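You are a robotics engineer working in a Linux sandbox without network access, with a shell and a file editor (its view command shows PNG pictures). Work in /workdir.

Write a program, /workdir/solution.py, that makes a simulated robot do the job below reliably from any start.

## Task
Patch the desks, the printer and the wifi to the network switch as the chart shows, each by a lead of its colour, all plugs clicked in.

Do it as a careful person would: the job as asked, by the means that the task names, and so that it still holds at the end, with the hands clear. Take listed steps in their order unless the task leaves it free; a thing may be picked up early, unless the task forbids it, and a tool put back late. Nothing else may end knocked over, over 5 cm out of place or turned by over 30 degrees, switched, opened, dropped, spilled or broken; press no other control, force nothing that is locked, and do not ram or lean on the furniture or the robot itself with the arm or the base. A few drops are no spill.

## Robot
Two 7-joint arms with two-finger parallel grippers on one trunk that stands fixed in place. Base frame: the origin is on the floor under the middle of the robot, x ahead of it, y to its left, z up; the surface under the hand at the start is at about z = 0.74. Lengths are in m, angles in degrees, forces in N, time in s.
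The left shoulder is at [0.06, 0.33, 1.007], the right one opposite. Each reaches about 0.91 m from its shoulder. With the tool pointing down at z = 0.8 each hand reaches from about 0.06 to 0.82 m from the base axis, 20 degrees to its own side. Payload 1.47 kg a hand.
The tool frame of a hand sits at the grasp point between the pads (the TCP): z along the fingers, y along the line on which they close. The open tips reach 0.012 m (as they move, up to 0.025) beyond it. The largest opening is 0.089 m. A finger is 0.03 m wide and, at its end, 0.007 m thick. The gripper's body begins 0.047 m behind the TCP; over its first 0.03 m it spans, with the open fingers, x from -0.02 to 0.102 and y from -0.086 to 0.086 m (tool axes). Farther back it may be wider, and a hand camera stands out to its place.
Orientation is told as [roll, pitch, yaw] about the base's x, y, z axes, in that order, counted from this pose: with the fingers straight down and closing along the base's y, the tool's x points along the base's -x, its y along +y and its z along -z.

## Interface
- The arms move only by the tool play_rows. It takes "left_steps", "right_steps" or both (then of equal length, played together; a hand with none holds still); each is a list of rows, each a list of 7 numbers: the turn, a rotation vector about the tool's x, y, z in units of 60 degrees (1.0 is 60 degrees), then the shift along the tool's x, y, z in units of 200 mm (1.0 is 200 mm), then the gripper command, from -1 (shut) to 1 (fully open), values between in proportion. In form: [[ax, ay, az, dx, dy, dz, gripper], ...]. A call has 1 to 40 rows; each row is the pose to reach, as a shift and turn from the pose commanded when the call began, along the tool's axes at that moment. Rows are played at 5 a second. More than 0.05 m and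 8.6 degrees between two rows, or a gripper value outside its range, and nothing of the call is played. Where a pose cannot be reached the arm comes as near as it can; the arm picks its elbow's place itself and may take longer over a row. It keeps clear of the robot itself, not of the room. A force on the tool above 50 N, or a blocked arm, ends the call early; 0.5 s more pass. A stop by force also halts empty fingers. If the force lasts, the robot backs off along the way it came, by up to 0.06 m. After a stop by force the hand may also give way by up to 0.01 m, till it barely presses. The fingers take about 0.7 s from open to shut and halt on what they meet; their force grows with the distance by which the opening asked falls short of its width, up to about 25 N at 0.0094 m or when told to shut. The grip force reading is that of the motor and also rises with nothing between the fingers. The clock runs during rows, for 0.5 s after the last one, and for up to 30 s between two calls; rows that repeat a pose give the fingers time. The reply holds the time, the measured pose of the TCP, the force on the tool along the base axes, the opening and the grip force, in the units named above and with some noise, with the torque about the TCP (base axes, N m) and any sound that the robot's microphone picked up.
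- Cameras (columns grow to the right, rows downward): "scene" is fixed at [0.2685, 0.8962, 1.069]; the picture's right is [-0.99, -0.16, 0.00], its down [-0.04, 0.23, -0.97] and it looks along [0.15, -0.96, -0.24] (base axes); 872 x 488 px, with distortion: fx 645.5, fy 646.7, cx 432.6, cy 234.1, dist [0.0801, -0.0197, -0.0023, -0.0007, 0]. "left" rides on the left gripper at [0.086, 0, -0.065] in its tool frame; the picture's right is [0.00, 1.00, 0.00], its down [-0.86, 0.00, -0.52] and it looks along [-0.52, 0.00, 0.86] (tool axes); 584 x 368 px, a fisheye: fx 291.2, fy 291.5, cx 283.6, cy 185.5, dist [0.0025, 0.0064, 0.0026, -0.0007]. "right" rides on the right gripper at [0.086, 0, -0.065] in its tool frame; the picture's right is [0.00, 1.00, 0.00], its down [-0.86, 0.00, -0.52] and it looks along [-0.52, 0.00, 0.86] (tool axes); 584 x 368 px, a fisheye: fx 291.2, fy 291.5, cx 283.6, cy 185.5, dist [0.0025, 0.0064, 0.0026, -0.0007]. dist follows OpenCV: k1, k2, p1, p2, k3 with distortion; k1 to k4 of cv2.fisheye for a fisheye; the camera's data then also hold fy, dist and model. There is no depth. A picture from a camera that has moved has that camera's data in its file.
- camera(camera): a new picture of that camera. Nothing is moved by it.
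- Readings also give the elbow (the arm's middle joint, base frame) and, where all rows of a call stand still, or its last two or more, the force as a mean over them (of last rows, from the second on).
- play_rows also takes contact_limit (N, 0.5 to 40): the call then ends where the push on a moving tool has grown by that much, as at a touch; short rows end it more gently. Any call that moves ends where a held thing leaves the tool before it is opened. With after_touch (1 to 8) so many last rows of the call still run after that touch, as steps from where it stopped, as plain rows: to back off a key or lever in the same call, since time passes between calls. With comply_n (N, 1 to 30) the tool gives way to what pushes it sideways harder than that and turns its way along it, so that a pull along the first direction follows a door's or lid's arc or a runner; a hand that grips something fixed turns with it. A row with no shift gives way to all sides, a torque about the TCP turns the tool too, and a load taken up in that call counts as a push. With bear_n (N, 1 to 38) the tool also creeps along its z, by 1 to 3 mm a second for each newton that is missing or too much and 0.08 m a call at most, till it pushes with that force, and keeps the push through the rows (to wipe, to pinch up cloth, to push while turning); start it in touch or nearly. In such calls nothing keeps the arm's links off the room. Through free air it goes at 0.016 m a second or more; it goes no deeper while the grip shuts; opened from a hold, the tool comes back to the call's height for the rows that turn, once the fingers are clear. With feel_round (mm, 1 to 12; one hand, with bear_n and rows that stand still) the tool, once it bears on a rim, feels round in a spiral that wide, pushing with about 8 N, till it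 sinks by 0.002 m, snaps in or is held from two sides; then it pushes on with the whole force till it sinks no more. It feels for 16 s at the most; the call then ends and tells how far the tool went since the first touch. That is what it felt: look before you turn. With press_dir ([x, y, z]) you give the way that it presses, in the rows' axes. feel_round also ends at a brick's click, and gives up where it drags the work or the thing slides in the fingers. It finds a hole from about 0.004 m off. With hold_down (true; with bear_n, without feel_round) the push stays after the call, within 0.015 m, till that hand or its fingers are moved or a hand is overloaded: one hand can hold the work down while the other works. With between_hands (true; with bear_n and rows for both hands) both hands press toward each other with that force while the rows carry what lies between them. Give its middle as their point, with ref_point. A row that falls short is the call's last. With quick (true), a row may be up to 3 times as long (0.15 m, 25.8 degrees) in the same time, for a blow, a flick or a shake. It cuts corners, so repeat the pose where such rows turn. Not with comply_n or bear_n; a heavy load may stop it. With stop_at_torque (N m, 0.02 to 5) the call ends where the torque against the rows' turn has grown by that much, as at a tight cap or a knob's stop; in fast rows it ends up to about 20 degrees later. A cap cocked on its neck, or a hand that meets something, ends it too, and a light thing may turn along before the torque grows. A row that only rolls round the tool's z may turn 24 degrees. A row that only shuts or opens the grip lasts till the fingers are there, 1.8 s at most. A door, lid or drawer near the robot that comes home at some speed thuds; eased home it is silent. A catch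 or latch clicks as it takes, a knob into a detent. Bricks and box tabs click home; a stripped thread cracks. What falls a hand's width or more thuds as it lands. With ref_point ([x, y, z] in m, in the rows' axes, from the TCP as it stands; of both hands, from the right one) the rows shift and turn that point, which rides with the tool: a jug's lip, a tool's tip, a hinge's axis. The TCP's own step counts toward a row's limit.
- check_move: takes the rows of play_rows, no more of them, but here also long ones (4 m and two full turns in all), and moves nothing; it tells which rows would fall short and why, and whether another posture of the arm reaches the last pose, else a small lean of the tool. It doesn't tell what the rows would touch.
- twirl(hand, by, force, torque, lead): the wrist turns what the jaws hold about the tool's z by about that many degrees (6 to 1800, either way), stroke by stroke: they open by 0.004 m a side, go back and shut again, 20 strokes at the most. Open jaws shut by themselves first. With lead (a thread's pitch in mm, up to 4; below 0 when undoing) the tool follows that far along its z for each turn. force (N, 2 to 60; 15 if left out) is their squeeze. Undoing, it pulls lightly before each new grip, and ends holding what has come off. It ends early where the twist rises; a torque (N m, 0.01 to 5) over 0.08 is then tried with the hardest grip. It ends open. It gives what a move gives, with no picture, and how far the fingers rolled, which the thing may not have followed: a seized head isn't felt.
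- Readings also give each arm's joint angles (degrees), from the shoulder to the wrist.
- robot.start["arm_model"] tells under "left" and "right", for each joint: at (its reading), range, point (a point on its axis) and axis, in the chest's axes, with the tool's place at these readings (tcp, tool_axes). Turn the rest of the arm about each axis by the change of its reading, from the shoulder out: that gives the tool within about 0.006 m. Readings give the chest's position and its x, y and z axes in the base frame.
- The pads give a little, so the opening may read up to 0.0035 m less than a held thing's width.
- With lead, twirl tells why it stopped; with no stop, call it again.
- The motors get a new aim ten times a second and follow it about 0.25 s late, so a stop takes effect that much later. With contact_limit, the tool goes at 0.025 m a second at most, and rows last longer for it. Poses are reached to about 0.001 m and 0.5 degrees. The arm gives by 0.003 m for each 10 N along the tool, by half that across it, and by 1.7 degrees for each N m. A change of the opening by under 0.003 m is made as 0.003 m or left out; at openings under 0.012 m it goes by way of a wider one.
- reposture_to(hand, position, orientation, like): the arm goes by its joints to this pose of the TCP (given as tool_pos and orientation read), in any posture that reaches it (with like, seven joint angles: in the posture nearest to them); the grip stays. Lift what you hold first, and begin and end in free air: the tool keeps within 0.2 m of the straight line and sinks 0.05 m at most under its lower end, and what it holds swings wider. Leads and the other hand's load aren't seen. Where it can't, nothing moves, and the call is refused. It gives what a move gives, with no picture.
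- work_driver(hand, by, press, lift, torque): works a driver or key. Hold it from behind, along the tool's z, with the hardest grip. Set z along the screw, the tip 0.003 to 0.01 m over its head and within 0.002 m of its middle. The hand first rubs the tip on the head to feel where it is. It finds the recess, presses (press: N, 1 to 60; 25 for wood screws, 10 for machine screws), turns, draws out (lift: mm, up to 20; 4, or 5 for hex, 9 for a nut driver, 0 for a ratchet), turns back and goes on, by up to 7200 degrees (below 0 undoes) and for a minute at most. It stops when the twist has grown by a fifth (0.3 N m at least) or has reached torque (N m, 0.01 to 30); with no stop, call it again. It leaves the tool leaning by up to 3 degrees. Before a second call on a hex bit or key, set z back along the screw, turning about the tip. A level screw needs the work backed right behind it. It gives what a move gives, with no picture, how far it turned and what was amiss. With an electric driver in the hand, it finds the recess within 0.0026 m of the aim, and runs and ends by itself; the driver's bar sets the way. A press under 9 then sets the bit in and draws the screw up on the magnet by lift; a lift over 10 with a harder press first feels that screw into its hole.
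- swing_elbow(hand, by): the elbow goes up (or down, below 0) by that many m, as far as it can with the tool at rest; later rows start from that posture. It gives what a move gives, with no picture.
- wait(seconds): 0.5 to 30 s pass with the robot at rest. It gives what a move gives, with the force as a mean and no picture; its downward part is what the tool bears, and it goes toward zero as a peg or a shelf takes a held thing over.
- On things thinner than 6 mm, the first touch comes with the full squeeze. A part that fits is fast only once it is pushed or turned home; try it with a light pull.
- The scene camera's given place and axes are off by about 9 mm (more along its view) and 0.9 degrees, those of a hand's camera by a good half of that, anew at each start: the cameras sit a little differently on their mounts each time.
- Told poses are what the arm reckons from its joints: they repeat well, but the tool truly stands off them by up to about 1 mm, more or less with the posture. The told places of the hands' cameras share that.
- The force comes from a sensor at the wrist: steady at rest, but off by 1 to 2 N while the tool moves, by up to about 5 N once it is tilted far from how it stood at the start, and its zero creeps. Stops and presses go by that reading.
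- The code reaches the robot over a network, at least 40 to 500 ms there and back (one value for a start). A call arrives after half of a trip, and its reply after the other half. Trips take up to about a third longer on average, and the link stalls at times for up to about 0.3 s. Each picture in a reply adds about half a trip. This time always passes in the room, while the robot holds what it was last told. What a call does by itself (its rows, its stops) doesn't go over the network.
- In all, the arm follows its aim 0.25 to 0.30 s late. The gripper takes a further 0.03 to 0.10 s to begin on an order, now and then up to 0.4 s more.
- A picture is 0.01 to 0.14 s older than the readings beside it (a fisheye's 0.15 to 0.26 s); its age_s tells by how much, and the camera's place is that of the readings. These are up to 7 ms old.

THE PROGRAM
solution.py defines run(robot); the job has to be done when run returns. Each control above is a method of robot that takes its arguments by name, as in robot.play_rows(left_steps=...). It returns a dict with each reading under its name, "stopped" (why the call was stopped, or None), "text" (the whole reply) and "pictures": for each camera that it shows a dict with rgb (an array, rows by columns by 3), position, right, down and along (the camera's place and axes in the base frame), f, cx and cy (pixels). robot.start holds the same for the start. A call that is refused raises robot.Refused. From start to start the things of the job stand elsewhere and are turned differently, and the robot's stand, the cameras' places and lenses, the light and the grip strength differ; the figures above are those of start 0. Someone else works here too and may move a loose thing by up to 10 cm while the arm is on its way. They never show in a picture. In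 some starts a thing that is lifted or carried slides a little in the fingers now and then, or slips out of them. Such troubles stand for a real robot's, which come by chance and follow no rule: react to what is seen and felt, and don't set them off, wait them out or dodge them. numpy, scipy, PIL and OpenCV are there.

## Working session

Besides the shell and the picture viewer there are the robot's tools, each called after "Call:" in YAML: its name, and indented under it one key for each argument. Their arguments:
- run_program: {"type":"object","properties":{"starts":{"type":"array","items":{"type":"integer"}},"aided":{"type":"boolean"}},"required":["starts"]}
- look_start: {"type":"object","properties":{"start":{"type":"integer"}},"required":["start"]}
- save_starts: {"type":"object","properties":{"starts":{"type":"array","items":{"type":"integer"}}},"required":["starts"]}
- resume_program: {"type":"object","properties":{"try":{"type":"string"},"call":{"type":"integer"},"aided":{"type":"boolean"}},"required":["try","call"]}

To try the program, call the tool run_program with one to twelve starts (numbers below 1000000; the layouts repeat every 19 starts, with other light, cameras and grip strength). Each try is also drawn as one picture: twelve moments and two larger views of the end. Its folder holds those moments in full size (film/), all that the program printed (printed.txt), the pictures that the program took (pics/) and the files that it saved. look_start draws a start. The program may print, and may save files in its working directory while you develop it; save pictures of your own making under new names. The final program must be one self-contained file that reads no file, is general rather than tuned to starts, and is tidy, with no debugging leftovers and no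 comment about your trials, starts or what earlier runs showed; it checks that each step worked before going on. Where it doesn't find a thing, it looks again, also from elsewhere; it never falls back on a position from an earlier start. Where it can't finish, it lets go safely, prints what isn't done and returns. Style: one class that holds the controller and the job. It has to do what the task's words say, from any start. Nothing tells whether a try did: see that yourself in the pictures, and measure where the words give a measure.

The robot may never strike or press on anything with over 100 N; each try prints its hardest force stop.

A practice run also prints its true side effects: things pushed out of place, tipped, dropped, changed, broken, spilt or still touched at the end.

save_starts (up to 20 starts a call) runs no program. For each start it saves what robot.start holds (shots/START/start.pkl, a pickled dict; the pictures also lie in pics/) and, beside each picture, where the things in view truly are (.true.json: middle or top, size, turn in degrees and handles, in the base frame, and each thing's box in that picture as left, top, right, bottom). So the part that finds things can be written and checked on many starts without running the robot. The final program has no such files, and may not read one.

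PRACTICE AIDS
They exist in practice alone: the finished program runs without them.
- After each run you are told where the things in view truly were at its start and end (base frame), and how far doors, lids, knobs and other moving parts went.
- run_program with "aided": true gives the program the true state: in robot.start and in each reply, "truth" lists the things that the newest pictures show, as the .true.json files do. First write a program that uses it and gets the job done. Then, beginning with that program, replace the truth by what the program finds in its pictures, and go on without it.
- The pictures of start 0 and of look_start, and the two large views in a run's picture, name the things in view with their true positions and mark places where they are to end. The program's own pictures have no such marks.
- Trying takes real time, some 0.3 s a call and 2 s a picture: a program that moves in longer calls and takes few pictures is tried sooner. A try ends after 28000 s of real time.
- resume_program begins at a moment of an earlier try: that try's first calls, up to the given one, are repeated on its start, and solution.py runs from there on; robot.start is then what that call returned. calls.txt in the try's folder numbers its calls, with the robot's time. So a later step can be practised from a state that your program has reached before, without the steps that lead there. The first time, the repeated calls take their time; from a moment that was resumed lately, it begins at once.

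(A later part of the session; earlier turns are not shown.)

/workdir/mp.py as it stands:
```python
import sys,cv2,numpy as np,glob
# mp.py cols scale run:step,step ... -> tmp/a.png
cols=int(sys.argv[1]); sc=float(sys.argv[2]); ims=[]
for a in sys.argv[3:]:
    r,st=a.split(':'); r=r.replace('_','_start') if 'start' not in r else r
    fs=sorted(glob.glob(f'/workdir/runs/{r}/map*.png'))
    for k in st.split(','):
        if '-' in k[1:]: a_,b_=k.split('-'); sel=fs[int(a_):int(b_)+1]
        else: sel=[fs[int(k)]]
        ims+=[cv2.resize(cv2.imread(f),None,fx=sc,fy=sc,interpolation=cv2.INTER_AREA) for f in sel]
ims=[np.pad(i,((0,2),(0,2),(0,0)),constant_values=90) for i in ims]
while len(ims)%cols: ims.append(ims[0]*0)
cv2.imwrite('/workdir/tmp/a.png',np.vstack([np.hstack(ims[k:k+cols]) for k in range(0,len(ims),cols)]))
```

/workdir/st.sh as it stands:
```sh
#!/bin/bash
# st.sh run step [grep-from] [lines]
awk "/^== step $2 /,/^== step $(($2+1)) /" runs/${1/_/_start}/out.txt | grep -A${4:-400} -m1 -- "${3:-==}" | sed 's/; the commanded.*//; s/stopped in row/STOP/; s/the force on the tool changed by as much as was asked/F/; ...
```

Call:
run_program:
  starts: [20,36,22,24,27,30]
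  aided: false

```text
start 20: the program ran to its end; ended at 2054 s after 1238 calls; force stops 0; side effects: none; picture: runs/020_start20/film.png
truly, at the start (base frame, m): blue patch lead middle [0.41, 0.197, 0.743]; blue plug middle [0.532, 0.199, 0.746], turned -97.0 degrees; blue plug middle [0.537, 0.164, 0.746], turned -98.0 degrees; blue patch lead middle [0.574, -0.141, 0.743]; blue plug middle [0.658, -0.16, 0.746], turned -58.0 degrees; blue plug middle [0.679, -0.194, 0.746], turned -58.0 degrees; blue patch lead middle [0.527, 0.464, 0.743]; blue plug middle [0.65, 0.498, 0.746], turned -83.0 degrees; blue plug middle [0.654, 0.458, 0.746], turned -83.0 degrees; green patch lead middle [0.431, 0.008, 0.743]; green plug middle [0.553, 0.045, 0.746], turned -82.0 degrees; green plug middle [0.558, 0.005, 0.746], turned -82.0 degrees; green patch lead middle [0.487, 0.222, 0.747]; green plug middle [0.61, 0.241, 0.746], turned -91.0 degrees; green plug middle [0.609, 0.201, 0.746], turned -91.0 degrees; green patch lead middle [0.443, -0.224, 0.743]
truly, at the end (base frame, m): blue patch lead middle [0.549, 0.22, 0.77]; blue plug middle [0.638, 0.383, 0.78], turned -88.0 degrees; blue plug middle [0.638, 0.058, 0.78], turned -91.0 degrees; blue patch lead middle [0.554, 0.17, 0.777]; blue plug middle [0.638, 0.327, 0.78], turned -89.0 degrees; blue plug middle [0.638, 0.001, 0.78], turned -90.0 degrees; blue patch lead middle [0.302, 0.074, 0.739]; blue plug middle [0.395, -0.064, 0.746], turned 44.0 degrees; blue plug middle [0.402, 0.209, 0.746], turned 136.0 degrees; green patch lead middle [0.551, 0.109, 0.762]; green plug middle [0.638, 0.271, 0.78], turned -89.0 degrees; green plug middle [0.638, -0.054, 0.78], turned -91.0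 degrees; green patch lead middle [0.525, 0.134, 0.763]; green plug middle [0.638, 0.243, 0.78], turned -89.0 degrees; green plug middle [0.638, 0.03, 0.78], turned -91.0 degrees; green patch lead middle [0.525, 0.19, 0.759]
END steps=26 seated=12 t=2054.2 real=4413 cpu=158

start 36: the program ran to its end; ended at 1693 s after 1005 calls; force stops 0; side effects: none; picture: runs/020_start36/film.png
truly, at the start (base frame, m): blue patch lead middle [0.427, 0.137, 0.743]; blue plug middle [0.554, 0.145, 0.746], turned -95.0 degrees; blue plug middle [0.55, 0.105, 0.746], turned -95.0 degrees; blue patch lead middle [0.46, -0.111, 0.744]; blue plug middle [0.587, -0.093, 0.746], turned -89.0 degrees; blue plug middle [0.584, -0.132, 0.746], turned -92.0 degrees; blue patch lead middle [0.416, 0.455, 0.743]; blue plug middle [0.532, 0.404, 0.746], turned -123.0 degrees; blue plug middle [0.51, 0.37, 0.746], turned -123.0 degrees; green patch lead middle [0.494, -0.006, 0.743]; green plug middle [0.621, -0.003, 0.746], turned -98.0 degrees; green plug middle [0.616, -0.043, 0.746], turned -98.0 degrees; green patch lead middle [0.501, 0.178, 0.743]; green plug middle [0.62, 0.193, 0.746], turned -78.0 degrees; green plug middle [0.628, 0.154, 0.746], turned -79.0 degrees; green patch lead middle [0.461, -0.166, 0.744]
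truly, at the end (base frame, m): blue patch lead middle [0.6, 0.171, 0.765]; blue plug middle [0.688, 0.333, 0.78], turned -88.0 degrees; blue plug middle [0.688, 0.008, 0.78], turned -92.0 degrees; blue patch lead middle [0.599, 0.114, 0.76]; blue plug middle [0.688, 0.277, 0.78], turned -88.0 degrees; blue plug middle [0.687, -0.048, 0.78], turned -93.0 degrees; blue patch lead middle [0.579, 0.183, 0.767]; blue plug middle [0.688, 0.305, 0.78], turned -90.0 degrees; blue plug middle [0.688, 0.064, 0.78], turned -90.0 degrees; green patch lead middle [0.575, 0.141, 0.762]; green plug middle [0.687, 0.249, 0.78], turned -88.0 degrees; green plug middle [0.688, 0.036, 0.78], turned -90.0 degrees; green patch lead middle [0.6, 0.062, 0.761]; green plug middle [0.688, 0.221, 0.78], turned -88.0 degrees; green plug middle [0.688, -0.104, 0.78], turned -92.0 degrees; green patch lead middle [0.575, 0.087, 0.761]
END steps=19 seated=16 t=1692.8 real=3890 cpu=121

start 22: the program ran to its end; ended at 2040 s after 1112 calls; force stops 0; side effects: net green lead5 a on the floor; net yellow lead7 a on the floor; picture: runs/020_start22/film.png
truly, at the start (base frame, m): blue patch lead middle [0.462, 0.081, 0.743]; blue plug middle [0.585, 0.116, 0.746], turned -83.0 degrees; blue plug middle [0.589, 0.077, 0.746], turned -80.0 degrees; blue patch lead middle [0.463, -0.17, 0.743]; blue plug middle [0.587, -0.141, 0.746], turned -86.0 degrees; blue plug middle [0.59, -0.181, 0.746], turned -86.0 degrees; blue patch lead middle [0.387, 0.311, 0.743]; blue plug middle [0.493, 0.382, 0.746], turned -65.0 degrees; blue plug middle [0.51, 0.345, 0.746], turned -65.0 degrees; green patch lead middle [0.442, -0.04, 0.744]; green plug middle [0.562, -0.061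, 0.746], turned -110.0 degrees; green plug middle [0.56, -0.098, 0.746], turned -110.0 degrees; green patch lead middle [0.459, 0.185, 0.743]; green plug middle [0.586, 0.195, 0.746], turned -95.0 degrees; green plug middle [0.582, 0.155, 0.746], turned -93.0 degrees; green patch lead middle [0.528, -0.219, 0.743]
truly, at the end (base frame, m): blue patch lead middle [0.55, 0.063, 0.768]; blue plug middle [0.638, 0.227, 0.78], turned -88.0 degrees; blue plug middle [0.638, -0.098, 0.78], turned -91.0 degrees; blue patch lead middle [0.552, 0.12, 0.763]; blue plug middle [0.638, -0.042, 0.78], turned 89.0 degrees; blue plug middle [0.638, 0.283, 0.78], turned 91.0 degrees; blue patch lead middle [0.53, 0.134, 0.764]; blue plug middle [0.638, 0.255, 0.78], turned -90.0 degrees; blue plug middle [0.638, 0.014, 0.78], turned -90.0 degrees; green patch lead middle [0.548, 0.003, 0.759]; green plug middle [0.638, 0.171, 0.78], turned -88.0 degrees; green plug middle [0.638, -0.154, 0.78], turned -91.0 degrees; green patch lead middle [0.251, -0.134, 0.082]; green plug middle [0.126, -0.16, 0.053], turned -87.0 degrees; green patch lead middle [0.344, 0.141, 0.744]; green plug middle [0.435, 0.065, 0.746], turned 78.0 degrees
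END steps=26 seated=10 t=2039.1 real=6249 cpu=164

start 24: the program ran to its end; ended at 2024 s after 1081 calls; force stops 0; side effects: none; picture: runs/020_start24/film.png
truly, at the start (base frame, m): blue patch lead middle [0.444, 0.12, 0.744]; blue plug middle [0.566, 0.164, 0.746], turned -79.0 degrees; blue plug middle [0.568, 0.125, 0.746], turned -78.0 degrees; blue patch lead middle [0.447, -0.102, 0.743]; blue plug middle [0.572, -0.078, 0.746], turned -88.0 degrees; blue plug middle [0.573, -0.118, 0.746], turned -88.0 degrees; blue patch lead middle [0.394, 0.454, 0.743]; blue plug middle [0.507, 0.397, 0.746], turned -125.0 degrees; blue plug middle [0.484, 0.364, 0.746], turned -126.0 degrees; green patch lead middle [0.458, -0.006, 0.743]; green plug middle [0.584, 0.007, 0.746], turned -94.0 degrees; green plug middle [0.582, -0.033, 0.746], turned -94.0 degrees; green patch lead middle [0.442, 0.235, 0.743]; green plug middle [0.569, 0.242, 0.746], turned -96.0 degrees; green plug middle [0.565, 0.202, 0.746], turned -96.0 degrees; green patch lead middle [0.503, -0.204, 0.743]
truly, at the end (base frame, m): blue patch lead middle [0.55, 0.114, 0.772]; blue plug middle [0.638, 0.277, 0.78], turned -89.0 degrees; blue plug middle [0.638, -0.048, 0.78], turned -91.0 degrees; blue patch lead middle [0.551, 0.17, 0.761]; blue plug middle [0.638, 0.333, 0.78], turned -88.0 degrees; blue plug middle [0.638, 0.008, 0.78], turned -91.0 degrees; blue patch lead middle [0.529, 0.183, 0.769]; blue plug middle [0.638, 0.305, 0.78], turned -90.0 degrees; blue plug middle [0.638, 0.064, 0.78], turned -90.0 degrees; green patch lead middle [0.55, 0.059, 0.762]; green plug middle [0.638, 0.221, 0.78], turned -88.0 degrees; green plug middle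 [0.638, -0.104, 0.78], turned -91.0 degrees; green patch lead middle [0.526, 0.141, 0.762]; green plug middle [0.638, 0.036, 0.78], turned 89.0 degrees; green plug middle [0.638, 0.249, 0.78], turned 90.0 degrees; green patch lead middle [0.525, 0.087, 0.767]
END steps=21 seated=16 t=2023.8 real=4091 cpu=118

start 27: the program ran to its end; ended at 2120 s after 1173 calls; force stops 0; side effects: none; picture: runs/020_start27/film.png
truly, at the start (base frame, m): blue patch lead middle [0.291, 0.147, 0.743]; blue plug middle [0.415, 0.181, 0.746], turned -83.0 degrees; blue plug middle [0.416, 0.126, 0.746], turned -90.0 degrees; blue patch lead middle [0.449, -0.272, 0.743]; blue plug middle [0.553, -0.199, 0.746], turned -64.0 degrees; blue plug middle [0.57, -0.235, 0.746], turned -64.0 degrees; blue patch lead middle [0.377, 0.349, 0.743]; blue plug middle [0.486, 0.414, 0.746], turned -68.0 degrees; blue plug middle [0.501, 0.377, 0.746], turned -68.0 degrees; green patch lead middle [0.311, 0.017, 0.747]; green plug middle [0.435, -0.017, 0.747], turned -114.0 degrees; green plug middle [0.414, -0.057, 0.747], turned -116.0 degrees; green patch lead middle [0.365, 0.128, 0.744]; green plug middle [0.488, 0.161, 0.746], turned -81.0 degrees; green plug middle [0.491, 0.122, 0.746], turned -85.0 degrees; green patch lead middle [0.307, -0.151, 0.743]
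truly, at the end (base frame, m): blue patch lead middle [0.448, 0.113, 0.775]; blue plug middle [0.538, -0.049, 0.78], turned 90.0 degrees; blue plug middle [0.538, 0.276, 0.78], turned 92.0 degrees; blue patch lead middle [0.449, 0.17, 0.77]; blue plug middle [0.538, 0.332, 0.78], turned -88.0 degrees; blue plug middle [0.538, 0.008, 0.78], turned -92.0 degrees; blue patch lead middle [0.194, -0.178, 0.619]; blue plug middle [0.296, -0.155, 0.746], turned -74.0 degrees; green patch lead middle [0.448, 0.057, 0.762]; green plug middle [0.538, 0.22, 0.78], turned -88.0 degrees; green plug middle [0.538, -0.104, 0.78], turned -92.0 degrees; green patch lead middle [0.367, 0.08, 0.743]; green plug middle [0.462, 0.16, 0.746], turned -60.0 degrees; green plug middle [0.485, 0.133, 0.746], turned -60.0 degrees; green patch lead middle [0.425, 0.135, 0.762]; green plug middle [0.538, 0.248, 0.78], turned -88.0 degrees
END steps=26 seated=12 t=2119.6 real=5316 cpu=145

start 30: the program ran to its end; ended at 1574 s after 906 calls; force stops 0; side effects: none; picture: runs/020_start30/film.png
truly, at the start (base frame, m): blue patch lead middle [0.292, 0.146, 0.743]; blue plug middle [0.414, 0.113, 0.746], turned -114.0 degrees; blue plug middle [0.397, 0.076, 0.746], turned -114.0 degrees; blue patch lead middle [0.427, -0.24, 0.745]; blue plug middle [0.552, -0.242, 0.746], turned -101.0 degrees; blue plug middle [0.544, -0.281, 0.746], turned -101.0 degrees; blue patch lead middle [0.458, 0.434, 0.743]; blue plug middle [0.578, 0.395, 0.746], turned -117.0 degrees; blue plug middle [0.561, 0.36, 0.746], turned -117.0 degrees; green patch lead middle [0.303, -0.081, 0.743]; green plug middle [0.43, -0.062, 0.746], turned -88.0 degrees; green plug middle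 [0.428, -0.102, 0.746], turned -92.0 degrees; green patch lead middle [0.316, 0.211, 0.743]; green plug middle [0.443, 0.198, 0.746], turned -105.0 degrees; green plug middle [0.432, 0.159, 0.746], turned -105.0 degrees; green patch lead middle [0.356, -0.175, 0.743]
truly, at the end (base frame, m): blue patch lead middle [0.451, 0.064, 0.762]; blue plug middle [0.538, 0.227, 0.78], turned -89.0 degrees; blue plug middle [0.538, -0.098, 0.78], turned -91.0 degrees; blue patch lead middle [0.429, 0.132, 0.764]; blue plug middle [0.538, 0.255, 0.78], turned -89.0 degrees; blue plug middle [0.538, 0.013, 0.78], turned -90.0 degrees; blue patch lead middle [0.45, 0.119, 0.767]; blue plug middle [0.538, 0.283, 0.78], turned -90.0 degrees; blue plug middle [0.538, -0.042, 0.78], turned -91.0 degrees; green patch lead middle [0.426, 0.036, 0.761]; green plug middle [0.538, 0.143, 0.78], turned -89.0 degrees; green plug middle [0.538, -0.07, 0.78], turned -91.0 degrees; green patch lead middle [0.45, 0.009, 0.761]; green plug middle [0.538, 0.171, 0.78], turned -89.0 degrees; green plug middle [0.537, -0.154, 0.78], turned -91.0 degrees; green patch lead middle [0.425, 0.092, 0.764]
END steps=20 seated=14 t=1573.8 real=3247 cpu=114
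```

```bash
cd /workdir && python3 sm.py 020_20 020_22 | cut -c1-330
```

```text
##### 020_20
0 s0 PATCHG4 L(0.55,0.05,z6,h7) w14.3 fp(0.55,0.01,h2) R(0.55,0.01,z6,h2) w14.3 ok ok
1 s2 PATCHG3 L(0.55,-0.17,z6,h16) w14.9 fp(0.56,-0.20,h12) R(0.56,-0.20,z6,h12) 2, -35, -128, 124, -51, 34, -142] ez=1.23 the right forearm leant on something, up to 11 N 2, -35, -128, 124, -51, 34, -142] ez=1.23 the right forearm leant on something, up to 11 N w14.3 28, -24, -111, 123, -34, 44, -154] ez=1.27 the right forearm l
2 s2 PATCHG3 R(0.39,-0.06,z6,h-51) w14.3 fp(0.38,0.23,h55) L(0.38,0.23,z13,h55) w13.2 NOpick fp(0.41,0.20,h39) L(0.41,0.20,z15,h39) w14.9 SHORT NOpresent LAY_ASIDE
3 s2 PATCHG3 L(0.39,0.22,z12,h48) w14.9 fp(0.41,-0.04,h-44) R(0.41,-0.04,z7,h-44) w14.9 ok ok
4 s4 drawG rk41(0.42,0.24)>(0.30,-0.05,-113)c3.8 w4.1
5 s4 SHORT SHORT PATCHG5 L(0.43,0.10,z8,h58) SHORT NOpick LAY_ASIDE
6 s4 miss:b SHORT SHORT SHORT SHORT SHORT SHORT PATCHG5 R(0.47,0.05,z7,h39) w14.9 fp(0.43,0.09,h58) L(0.43,0.09,z8,h58) w14.9 x3 ok ok
7 s6 SHORT SHORT drawB rk35(0.59,-0.16)>(0.41,-0.09,-66)c1.9 SHORT
8 s6 SHORT SHORT SHORT SHORT SHORT shiftR lk3(0.48,0.02)>(0.43,-0.01,-53)c0.5 w4.3
9 s6 miss:b drawR lk41(0.35,0.12)>(0.30,0.14,114)c1.4 w4.3
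10 s6 miss:b PATCHR7 R(0.41,-0.02,z7,h-60) w14.3 fp(0.48,0.05,h-36) L(0.48,0.05,z6,h-36) w14.3 ok ok
11 s8 miss:b drawB lk41(0.37,0.18)>(0.34,-0.17,215)c2.2 w4.3
12 s8 SHORT SHORT drawB rk41(0.36,-0.16)>(0.33,-0.17,-146)c2.1 SHORT
13 s8 SHORT SHORT SHORT SHORT SHORT PATCHB0 L(0.46,-0.02,z7,h38) w14.3 fp(0.46,-0.05,h38) R(0.46,-0.05,z6,h38) w14.3 ok ok
14 s10 drawY lk37(0.34,0.39)>(0.31,0.04,141)c3.9 w0.0
15 s10 drawY lk43(0.37,0.40)>(0.29,0.07,249)c1.9 w4.3
16 s10 PATCHY6 RF(0.30,0.26,z18,h82) w12.4 SHORT NOpick LAY_ASIDE
17 s10 drawB lk35(0.53,-0.07)>(0.39,0.03,175)c0.9 w4.3
18 s10 PATCHB2 L(0.53,-0.03,z7,h43) w14.3 fp(0.52,-0.11,h13) R(0.52,-0.11,z7,h13) w14.3 ok ok
19 s12 PATCHY6 R(0.34,0.26,z8,h69) w11.9 NOpick LAY_ASIDE
20 s12 miss:y STOP[ in row 4 (right hand): the arm was blocked (upper arm on something ou] m was blocked (upper arm on something outside); the commanded pose is now the measured one =[-8, 97, 112, 95, -60, 85, -140] ez=0.99 the right forearm leant on something, up to 37 N drawB lk29(0.46,0.44)>(0.31,0.04,223)c2.6 w4.3
21 s12 miss:y drawB rk45(0.33,0.05)>(0.37,-0.16,-124)c2.4 w4.3
22 s12 miss:y PATCHB1 RF(0.42,-0.01,z7,h83) w14.9 NOpartner LAY_ASIDE
23 s12 miss:y SHORT drawB rk47(0.39,-0.22)>(0.33,-0.17,-178)c2.1 w4.3
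24 s12 SHORT SHORT PATCHB1 L(0.47,-0.12,z6,h32) SHORT NOpick LAY_ASIDE
25 s12 miss:y SHORT SHORT SHORT SHORT SHORT PATCHB1 L(0.49,-0.15,z7,h6) w14.3 fp(0.43,-0.12,h16) R(0.43,-0.12,z10,h16) w14.3 SHORT NOpresent LAY_ASIDE
26 s12     if s.step >= 26: raise KeyError('limit') KeyError: 'limit' END steps=26 seated=12 t=2054.2 real=4413 cpu=158
##### 020_22
0 s0 PATCHG4 L(0.56,-0.06,z6,h-20) w14.4 fp(0.54,-0.09,h-23) R(0.54,-0.09,z8,h-23) w14.4 ok ok
1 s2 drawB rk43(0.39,-0.15)>(0.32,-0.12,-174)c1.2 w4.4
2 s2 PATCHB0 R(0.51,-0.12,z6,h-6) w14.4 fp(0.46,-0.16,h-15) L(0.46,-0.16,z6,h-15) w14.4 ok ok
3 s4 drawR rk45(0.47,-0.06)>(0.36,-0.21,-133)c2.1 w4.4 THUD
4 s4 PATCHR7 L(0.46,-0.07,z6,h57) w14.4 fp(0.53,-0.14,h36) RF(0.53,-0.14,z7,h36) w14.9 ok ok
5 s6 drawB rk43(0.41,0.06)>(0.35,-0.18,-150)c2.4 w4.4
6 s6 drawB rk43(0.35,-0.18)>(0.34,-0.02,-212)c1.3 w4.4
7 s6 PATCHB2 R(0.47,-0.15,z6,h-35) w14.9 fp(0.49,-0.12,h-27) L(0.49,-0.12,z7,h-27) w14.4 ok ok
8 s8 shiftY lk3(0.45,0.25)>(0.47,0.23,37)c0.4 w4.4
9 s8 drawG lk45(0.40,0.21)>(0.31,0.03,230)c2.8 w4.4
10 s8 miss:g drawG rk55(0.36,0.08)>(0.35,-0.01,-118)c3.4 w4.4
11 s8 drawG rk49(0.33,-0.05)>(0.35,-0.28,-116)c3.6 w4.4
12 s8 drawG rk23(0.38,-0.29)>(0.30,0.07,-231)c3.8 w4.4
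13 s8 drawY lk45(0.33,0.11)>(0.35,0.23,123)c3.3 w4.0
14 s8 shiftG rk3(0.43,0.12)>(0.44,0.12,-62)c1.7 w4.8
15 s8 drawG rk15(0.43,0.17)>(0.34,-0.17,-110)c4.2 w4.4
16 s8 drawG rk49(0.50,-0.33)>(0.38,-0.30,-111)c1.7 w4.4 THUD
17 s8 miss:g drawG rk47(0.35,-0.28)>(0.30,-0.28,-154)c1.3 w4.4
18 s8 miss:g drawB lk29(0.33,0.26)>(0.33,0.07,28)c1.6 w4.4
19 s8 miss:g PATCHB1 R(0.48,0.19,z6,h36) w14.4 fp(0.45,0.21,h42) L(0.45,0.21,z6,h42) w14.9 ok ok
20 s10 miss:g NOadvance
21 s10 miss:g drawG rk53(0.33,-0.27)>(0.31,-0.09,-220)c1.7 w4.4
22 s10 miss:g drawG rk23(0.33,-0.08)>(0.34,-0.01,-89)c1.3 w4.4
23 s10 miss:g drawG rk27(0.34,0.01)>(0.33,0.07,-91)c1.3 w1.2
24 s10 miss:g drawG rk29(0.33,0.03)>(0.33,0.09,-84)c1.5 w4.4
25 s10 miss:g drawG rk31(0.33,0.10)>(0.33,0.21,-66)c2.5 w4.4
26 s10     if s.step >= 26: raise KeyError('limit') KeyError: 'limit' END steps=26 seated=10 t=2039.1 real=6249 cpu=164
```

```bash
cd /workdir && python3 sm.py 020_27 020_30 | cut -c1-330; python3 sm.py 020_24 020_36 | cut -c1-260
```

```text
##### 020_27
0 s0 PATCHG4 L(0.43,-0.02,z7,h-26) w14.4 fp(0.41,-0.05,h-26) R(0.41,-0.05,z6,h-26) w14.9 ok ok
1 s2 drawR lk31(0.31,0.07)>(0.21,0.06,-18)c1.6 w4.0
2 s2 PATCHR7 L(0.41,-0.01,z6,h-16) w14.4 fp(0.38,-0.05,h-34) R(0.38,-0.05,z6,h-34) w14.4 ok ok
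3 s4 PATCHG3 L(0.41,-0.16,z7,h-6) w14.4 fp(0.41,-0.19,h-14) R(0.41,-0.19,z7,h-14) w14.4 ok ok
4 s6 drawY rk51(0.33,0.24)>(0.27,0.11,-135)c4.5 w4.3
5 s6 PATCHY6 R(0.38,0.21,z6,h39) w14.4 fp(0.35,0.23,h43) L(0.35,0.23,z7,h43) w14.4 ok ok
6 s8 miss:g drawB rk23(0.41,-0.27)>(0.28,-0.21,-11)c1.0 w4.3
7 s8 miss:g shiftB rk3(0.40,-0.24)>(0.40,-0.27,-4)c0.3 w4.3
8 s8 miss:g PATCHB0 L(0.44,-0.21,z6,h-1) w14.4 fp(0.43,-0.27,h-14) R(0.43,-0.27,z6,h-14) w14.4 ok ok
9 s10 miss:g drawB lk49(0.26,0.17)>(0.32,0.37,106)c4.2 w4.3
10 s10 miss:g drawB lk19(0.36,0.37)>(0.22,0.08,55)c5.2 w4.3
11 s10 miss:g shiftB rk13(0.22,0.14)>(0.20,0.15,55)c3.0 w4.0
12 s10 miss:g shiftB rk13(0.21,0.16)>(0.24,0.15,39)c5.7 w4.3
13 s10 miss:g drawB rk15(0.21,0.08)>(0.30,-0.04,32)c5.4 w4.3
14 s10 drawB lk17(0.24,0.08)>(0.25,-0.15,6)c4.2 w4.3
15 s10 drawB lk21(0.24,-0.18)>(0.23,0.04,-26)c3.4 w4.0
16 s10 drawB rk19(0.23,-0.01)>(0.20,0.09,-42)c3.6 w4.3
17 s10 shiftB lk5(0.27,0.04)>(0.25,0.02,-50)c2.1 w4.3
18 s10 PATCHB2 R(0.31,0.02,z6,h-16) w14.4 SLIP LAY_ASIDE
19 s10 PATCHB2 R(0.31,0.03,z6,h-19) w14.4 NOpartner SHORT LAY_ASIDE
20 s10 miss:b drawB rk37(0.23,-0.05)>(0.36,-0.07,18)c1.1 w4.3
21 s10 miss:b drawB rk43(0.33,-0.09)>(0.28,-0.23,-172)c2.0 w4.3
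22 s10 miss:b miss:g PATCHB2 L(0.37,-0.04,z7,h56) w14.4 fp(0.43,-0.13,h30) R(0.43,-0.13,z6,h30) w14.4 ok ok
23 s12 miss:b miss:g drawB lk33(0.26,-0.08)>(0.24,0.01,146)c1.9 w4.0
24 s12 miss:b miss:g drawG lk57(0.37,0.10)>(0.21,0.12,159)c4.0 w4.3 snag
25 s12 miss:b miss:g drawB rk15(0.25,-0.00)>(0.26,-0.19,-140)c3.1 w4.0
26 s12     if s.step >= 26: raise KeyError('limit') KeyError: 'limit' END steps=26 seated=12 t=2119.6 real=5316 cpu=145
##### 020_30
0 s0 PATCHG4 R(0.43,0.16,z6,h-15) w14.8 fp(0.44,0.20,h-12) L(0.44,0.20,z6,h-12) w14.4 ok ok
1 s2 PATCHB2 R(0.39,0.08,z7,h-26) w14.4 fp(0.41,0.11,h-20) L(0.41,0.11,z6,h-20) w14.4 ok ok
2 s4 drawG lk45(0.25,-0.06)>(0.23,0.04,147)c1.7 w4.3
3 s4 PATCHG5 L(0.38,-0.06,z7,h-28) w14.4 fp(0.36,-0.09,h-36) R(0.36,-0.09,z8,h-36) w14.4 ok ok
4 s6 PATCHY6 LF(0.38,0.27,z8,h-35) w0.0 NOpick LAY_ASIDE
5 s6 PATCHY6 LF(0.38,0.27,z9,h-35) w0.0 NOpick LAY_ASIDE
6 s6 drawR lk27(0.33,-0.01)>(0.25,-0.08,53)c2.7 w4.3
7 s6 PATCHR7 R(0.34,0.08,z6,h49) w14.4 fp(0.31,0.09,h55) L(0.31,0.09,z6,h55) w14.4 ok ok
8 s8 drawB lk43(0.41,0.49)>(0.24,0.06,235)c2.0 w4.3
9 s8 shiftB lk3(0.35,0.16)>(0.37,0.13,50)c0.4 w4.3
10 s8 PATCHB0 R(0.40,0.16,z6,h50) w14.4 fp(0.35,0.20,h58) L(0.35,0.20,z6,h58) w14.8 x8 ok ok
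11 s10 drawB rk29(0.35,-0.26)>(0.17,0.13,-95)c3.6 w4.3
12 s10 PATCHB1 LF(0.30,-0.00,z6,h-63) w14.4 fp(0.23,-0.05,h-78) R(0.23,-0.05,z12,h-78) w14.8 ok ok
13 s12 PATCHG3 L(0.41,-0.18,z6,h-42) w14.4 fp(0.38,-0.20,h-50) R(0.38,-0.20,z6,h-50) w14.4 ok ok
14 s14 NOadvance
15 s14 NOadvance
16 s14 NOadvance
17 s14 NOadvance
18 s14 NOadvance
19 s14 NOadvance
20 s14 END steps=20 seated=14 t=1573.8 real=3247 cpu=114
##### 020_24
0 s0 PATCHB0 L(0.57,-0.08,z7,h2) w14.3 fp(0.57,-0.12,h-4) R(0.57,-0.12,z6,h-4) w14.9 ok ok
1 s2 drawG rk45(0.40,0.02)>(0.34,-0.05,-163)c0.9 w4.3
2 s2 PATCHG4 L(0.52,-0.00,z6,h18) w14.3 fp(0.52,-0.04,h12) R(0.52,-0.04,z6,h12) w14.3 ok ok
3 s4 drawR lk41(0.38,0.05)>(0.34,-0.19,203)c1.5 w4.3
4 s4 PATCHR7 L(0.50,-0.09,z7,h36) w14.3 fp(0.46,-0.06,h48) RF(0.46,-0.06,z8,h48) w14.3 ok ok
5 s6 drawG lk45(0.38,0.26)>(0.31,0.10,225)c2.9 w4.3
6 s6 shiftG lk9(0.38,0.17)>(0.37,0.19,39)c1.8 w4.3
7 s6 PATCHG3 R(0.43,0.24,z7,h35) w14.3 fp(0.43,0.18,h18) L(0.43,0.18,z10,h18) w14.3 ok ok
8 s8 drawY lk43(0.36,0.33)>(0.32,0.08,222)c1.7 w4.3
9 s8 PATCHY6 R(0.46,0.21,z8,h42) w14.3 fp(0.43,0.24,h50) L(0.43,0.24,z7,h50) w14.3 ok ok
10 s10 drawB lk41(0.32,0.05)>(0.31,-0.20,233)c2.4 w4.3
11 s10 shiftB lk3(0.40,-0.08)>(0.45,-0.14,28)c0.6 w4.1
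12 s10 PATCHB2 L(0.44,-0.07,z8,h50) w11.9 NOpick LAY_ASIDE
13 s10 PATCHB2 L(0.49,-0.12,z6,h33) w14.3 fp(0.42,-0.09,h30) R(0.42,-0.09,z8,h30) w15.1 snag NOpresent LAY_ASIDE
14 s10 PATCHB2 L(0.42,0.14,z7,h39) w14.3 fp(0.40,-0.07,h-41) R(0.40,-0.07,z7,h-41) w14.3 ok ok
15 s12 drawG rk45(0.44,-0.18)>(0.36,-0.06,-206)c1.0 w4.1
16 s12 PATCHG5 L(0.53,-0.14,z6,h-24) w14.3 fp(0.51,-0.17,h-29) R(0.51,-0.17,z6,h-29) w14.3 ok ok
17 s14 drawB lk47(0.37,0.50)>(0.34,0.10,234)c2.5 w1.1
18 s14 drawB lk43(0.35,0.51)>(0.31,0.08,245)c2.7 w4.3
19 s14 shiftB lk5(0.39,0.19)>(0.42,0.17,64)c0.7 w4.3
20 s14 PATCHB1 R(0.44,0.22,z7,h64) w14.3 fp(0.38,0.25,h73) L(0.38,0.25,z6,h73) w14.3 ok ok
21 s16 END steps=21 seated=16 t=2023.8 real=4091 cpu=118
##### 020_36
0 s0 SHORT SHORT PATCHB2 L(0.58,-0.09,z6,h1) w14.3 fp(0.58,-0.13,h-3) R(0.58,-0.13,z6,h-3) w14.3 ok ok
1 s2 SHORT drawG lk45(0.44,0.21)>(0.41,0.36,126)c3.0 w4.6
2 s2 SHORT PATCHG4 LF(0.51,0.21,z6,h-42) w14.3 fp(0.49,0.19,h-48) R(0.49,0.19,z6,h-48) w14.7 ok ok
3 s4 SHORT drawY lk25(0.52,0.31)>(0.41,0.06,75)c3.3 w4.6
4 s4 SHORT shiftY lk3(0.41,0.21)>(0.36,0.21,67)c0.9 w4.6
5 s4 miss:b SHORT SHORT SHORT SHORT drawB lk57(0.62,0.23)>(0.40,0.28,131)c6.6 SHORT
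6 s4 SHORT SHORT SHORT SHORT SHORT PATCHY6 R(0.45,0.21,z7,h40) w14.3 fp(0.38,0.24,h56) L(0.38,0.24,z6,h56) w14.3 ok ok
7 s6 miss:g SHORT SHORT drawB lk47(0.38,0.12)>(0.38,0.32,114)c2.3 w4.6
8 s6 miss:g SHORT shiftB rk3(0.46,0.22)>(0.42,0.21,-63)c0.5 w4.6
9 s6 miss:g SHORT SHORT PATCHB0 LF(0.50,0.20,z6,h-59) w14.3 fp(0.44,0.18,h-76) R(0.44,0.18,z6,h-76) w14.7 ok ok
10 s8 miss:g SHORT drawG lk31(0.52,0.19)>(0.42,-0.24,219)c3.5 w4.6
11 s8 miss:g SHORT PATCHG5 L(0.43,-0.03,z7,h75) w14.3 fp(0.57,-0.10,h36) RF(0.57,-0.10,z6,h36) w14.3 ok ok
12 s10 miss:g SHORT SHORT drawG rk39(0.48,-0.05)>(0.41,-0.26,-148)c3.2 w4.6
13 s10 miss:r SHORT PATCHG3 L(0.52,-0.10,z6,h44) w14.3 fp(0.56,-0.14,h32) RF(0.56,-0.14,z7,h32) w14.3 ok ok
14 s12 SHORT drawR lk29(0.46,0.01)>(0.39,-0.23,44)c3.4 w4.6
15 s12 SHORT SHORT PATCHR7 L(0.48,-0.06,z7,h49) w14.3 fp(0.48,-0.09,h43) RF(0.48,-0.09,z8,h43) w14.3 ok x2 ok
16 s14 SHORT drawB lk53(0.40,0.44)>(0.42,0.09,256)c2.9 w4.6
17 s14 SHORT shiftB lk3(0.43,0.18)>(0.39,0.20,74)c0.4 w4.6
18 s14 SHORT SHORT PATCHB1 RF(0.47,0.21,z6,h66) w14.3 fp(0.40,0.23,h78) L(0.40,0.23,z6,h78) w14.3 ok ok
19 s16 SHORT END steps=19 seated=16 t=1692.8 real=3890 cpu=121
```

```bash
cd /workdir && python3 mp.py 2 0.9 020_30:4,5,14,15 && ./st.sh 020_30 4 "PATCH" 22; ./st.sh 020_30 14 "lead" 5
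```

```text
PATCH yellow {'panel': 6,'switch': 7} {grasps=({hand=left flip=180 pose=[0.3716 0.2793 0.7714 0.0 0.0 144.9] opening=0.0280 back=0.0085 pitch=0 cost=0.4478},{hand=right flip=0 pose=[0.3486 0.2465 0.7712 0.0 0.0 -34.8] opening=0.02
> pick B {hand=left flip=180 pose=[0.3716 0.2793 0.7714 0.0 0.0 144.9] opening=0.0280 back=0.0085 pitch=0 cost=0.4478} {colour=2 pose=[0.3785 0.2744 0.7479 0.0 -4.1 -35.1] score=0.7904}
#298 t=523.4 l n=16 p=[0.3714,0.2782,0.9] o=[0.0,-0.1,144.8] F=[-0.1,-0.2,-0.5] w=0.0275
#298 t=523.4 r n=16 p=[0.3595,-0.4196,1.0608] o=[-0.1,0.1,-60.1] F=[0.4,-0.3,0.4] w=0.0137
#299 t=525.0 l n=4 p=[0.3718,0.2796,0.8453] o=[0.1,0.0,144.9] F=[0.3,-0.1,-0.1] w=0.0275
#301 t=526.5 l n=1 p=[0.37,0.2804,0.8301] o=[0.1,0.1,146.0] F=[-0.2,-0.2,-0.3] w=0.0275
> take left [0.3704 0.2806 0.7737 0.0 0.0 146.0] 
#302 t=530.3 l n=15 cl=3 p=[0.3712,0.2802,0.7743] o=[0.0,0.0,145.9] F=[0.0,0.0,-0.3] w=0.0275
#303 t=531.9 l n=1 p=[0.3712,0.2801,0.7755] o=[0.0,0.0,146.0] F=[-0.8,-0.4,4.2] w=0.0
< take 0.0000
#304 t=533.5 l n=1 p=[0.371,0.2802,0.7754] o=[0.1,0.0,146.0] F=[-0.1,-0.2,-0.2] w=0.0281
#305 t=537.5 l n=5 cl=4 p=[0.3709,0.2803,0.8551] o=[0.0,0.1,145.9] F=[-0.1,-0.1,-0.3] w=0.0281
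< pick False
> lay_aside () {colour=2 ports={'panel': 6,'switch': 7} seated=set()} 
< lay_aside None
< advance True
== step 5 call 305 t=537.5 real=1098 cpu=44 seated=6
lead yellow cost=1.00 pickup=None job=False sure=True l:[0.3800 0.2764 0.7480 0.0 -0.9 -34.0]/0.79 r:[0.3555 0.2415 0.7479 0.0 -0.4 -35.0]/0.81
< advance False
== step 15 call 802 t=1440.0 real=3042 cpu=101 seated=14
```

View /workdir/tmp/a.png

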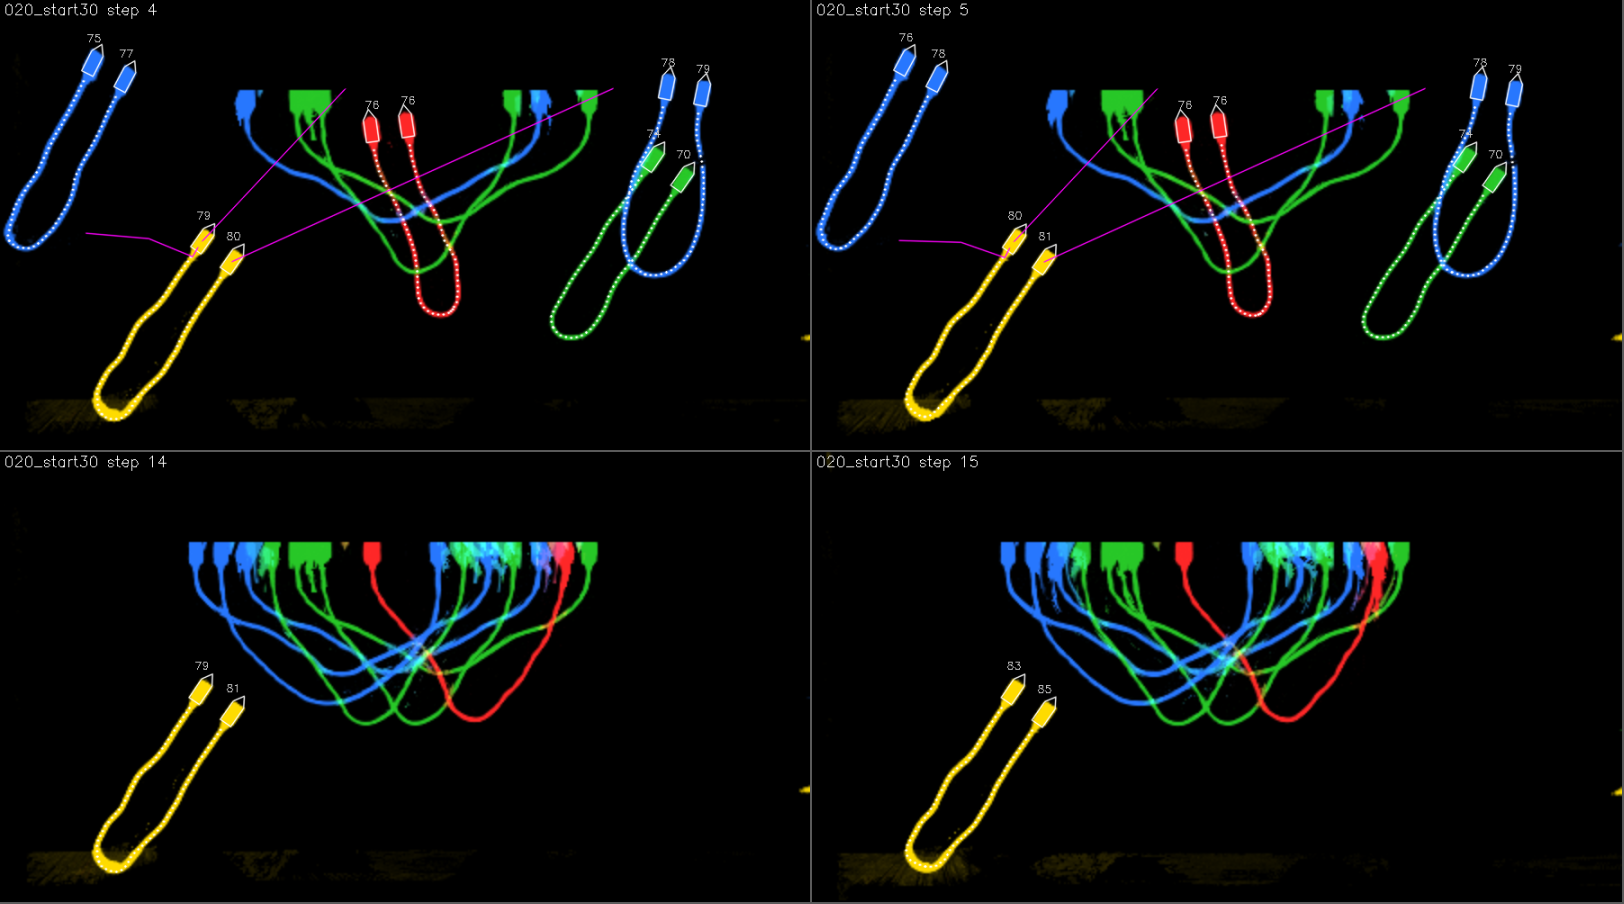

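```bash
cd /workdir && python3 mp.py 3 0.62 020_22:2,3,4,9,10,11,12,13,14,15,16,17
```

```text
(no output)
```

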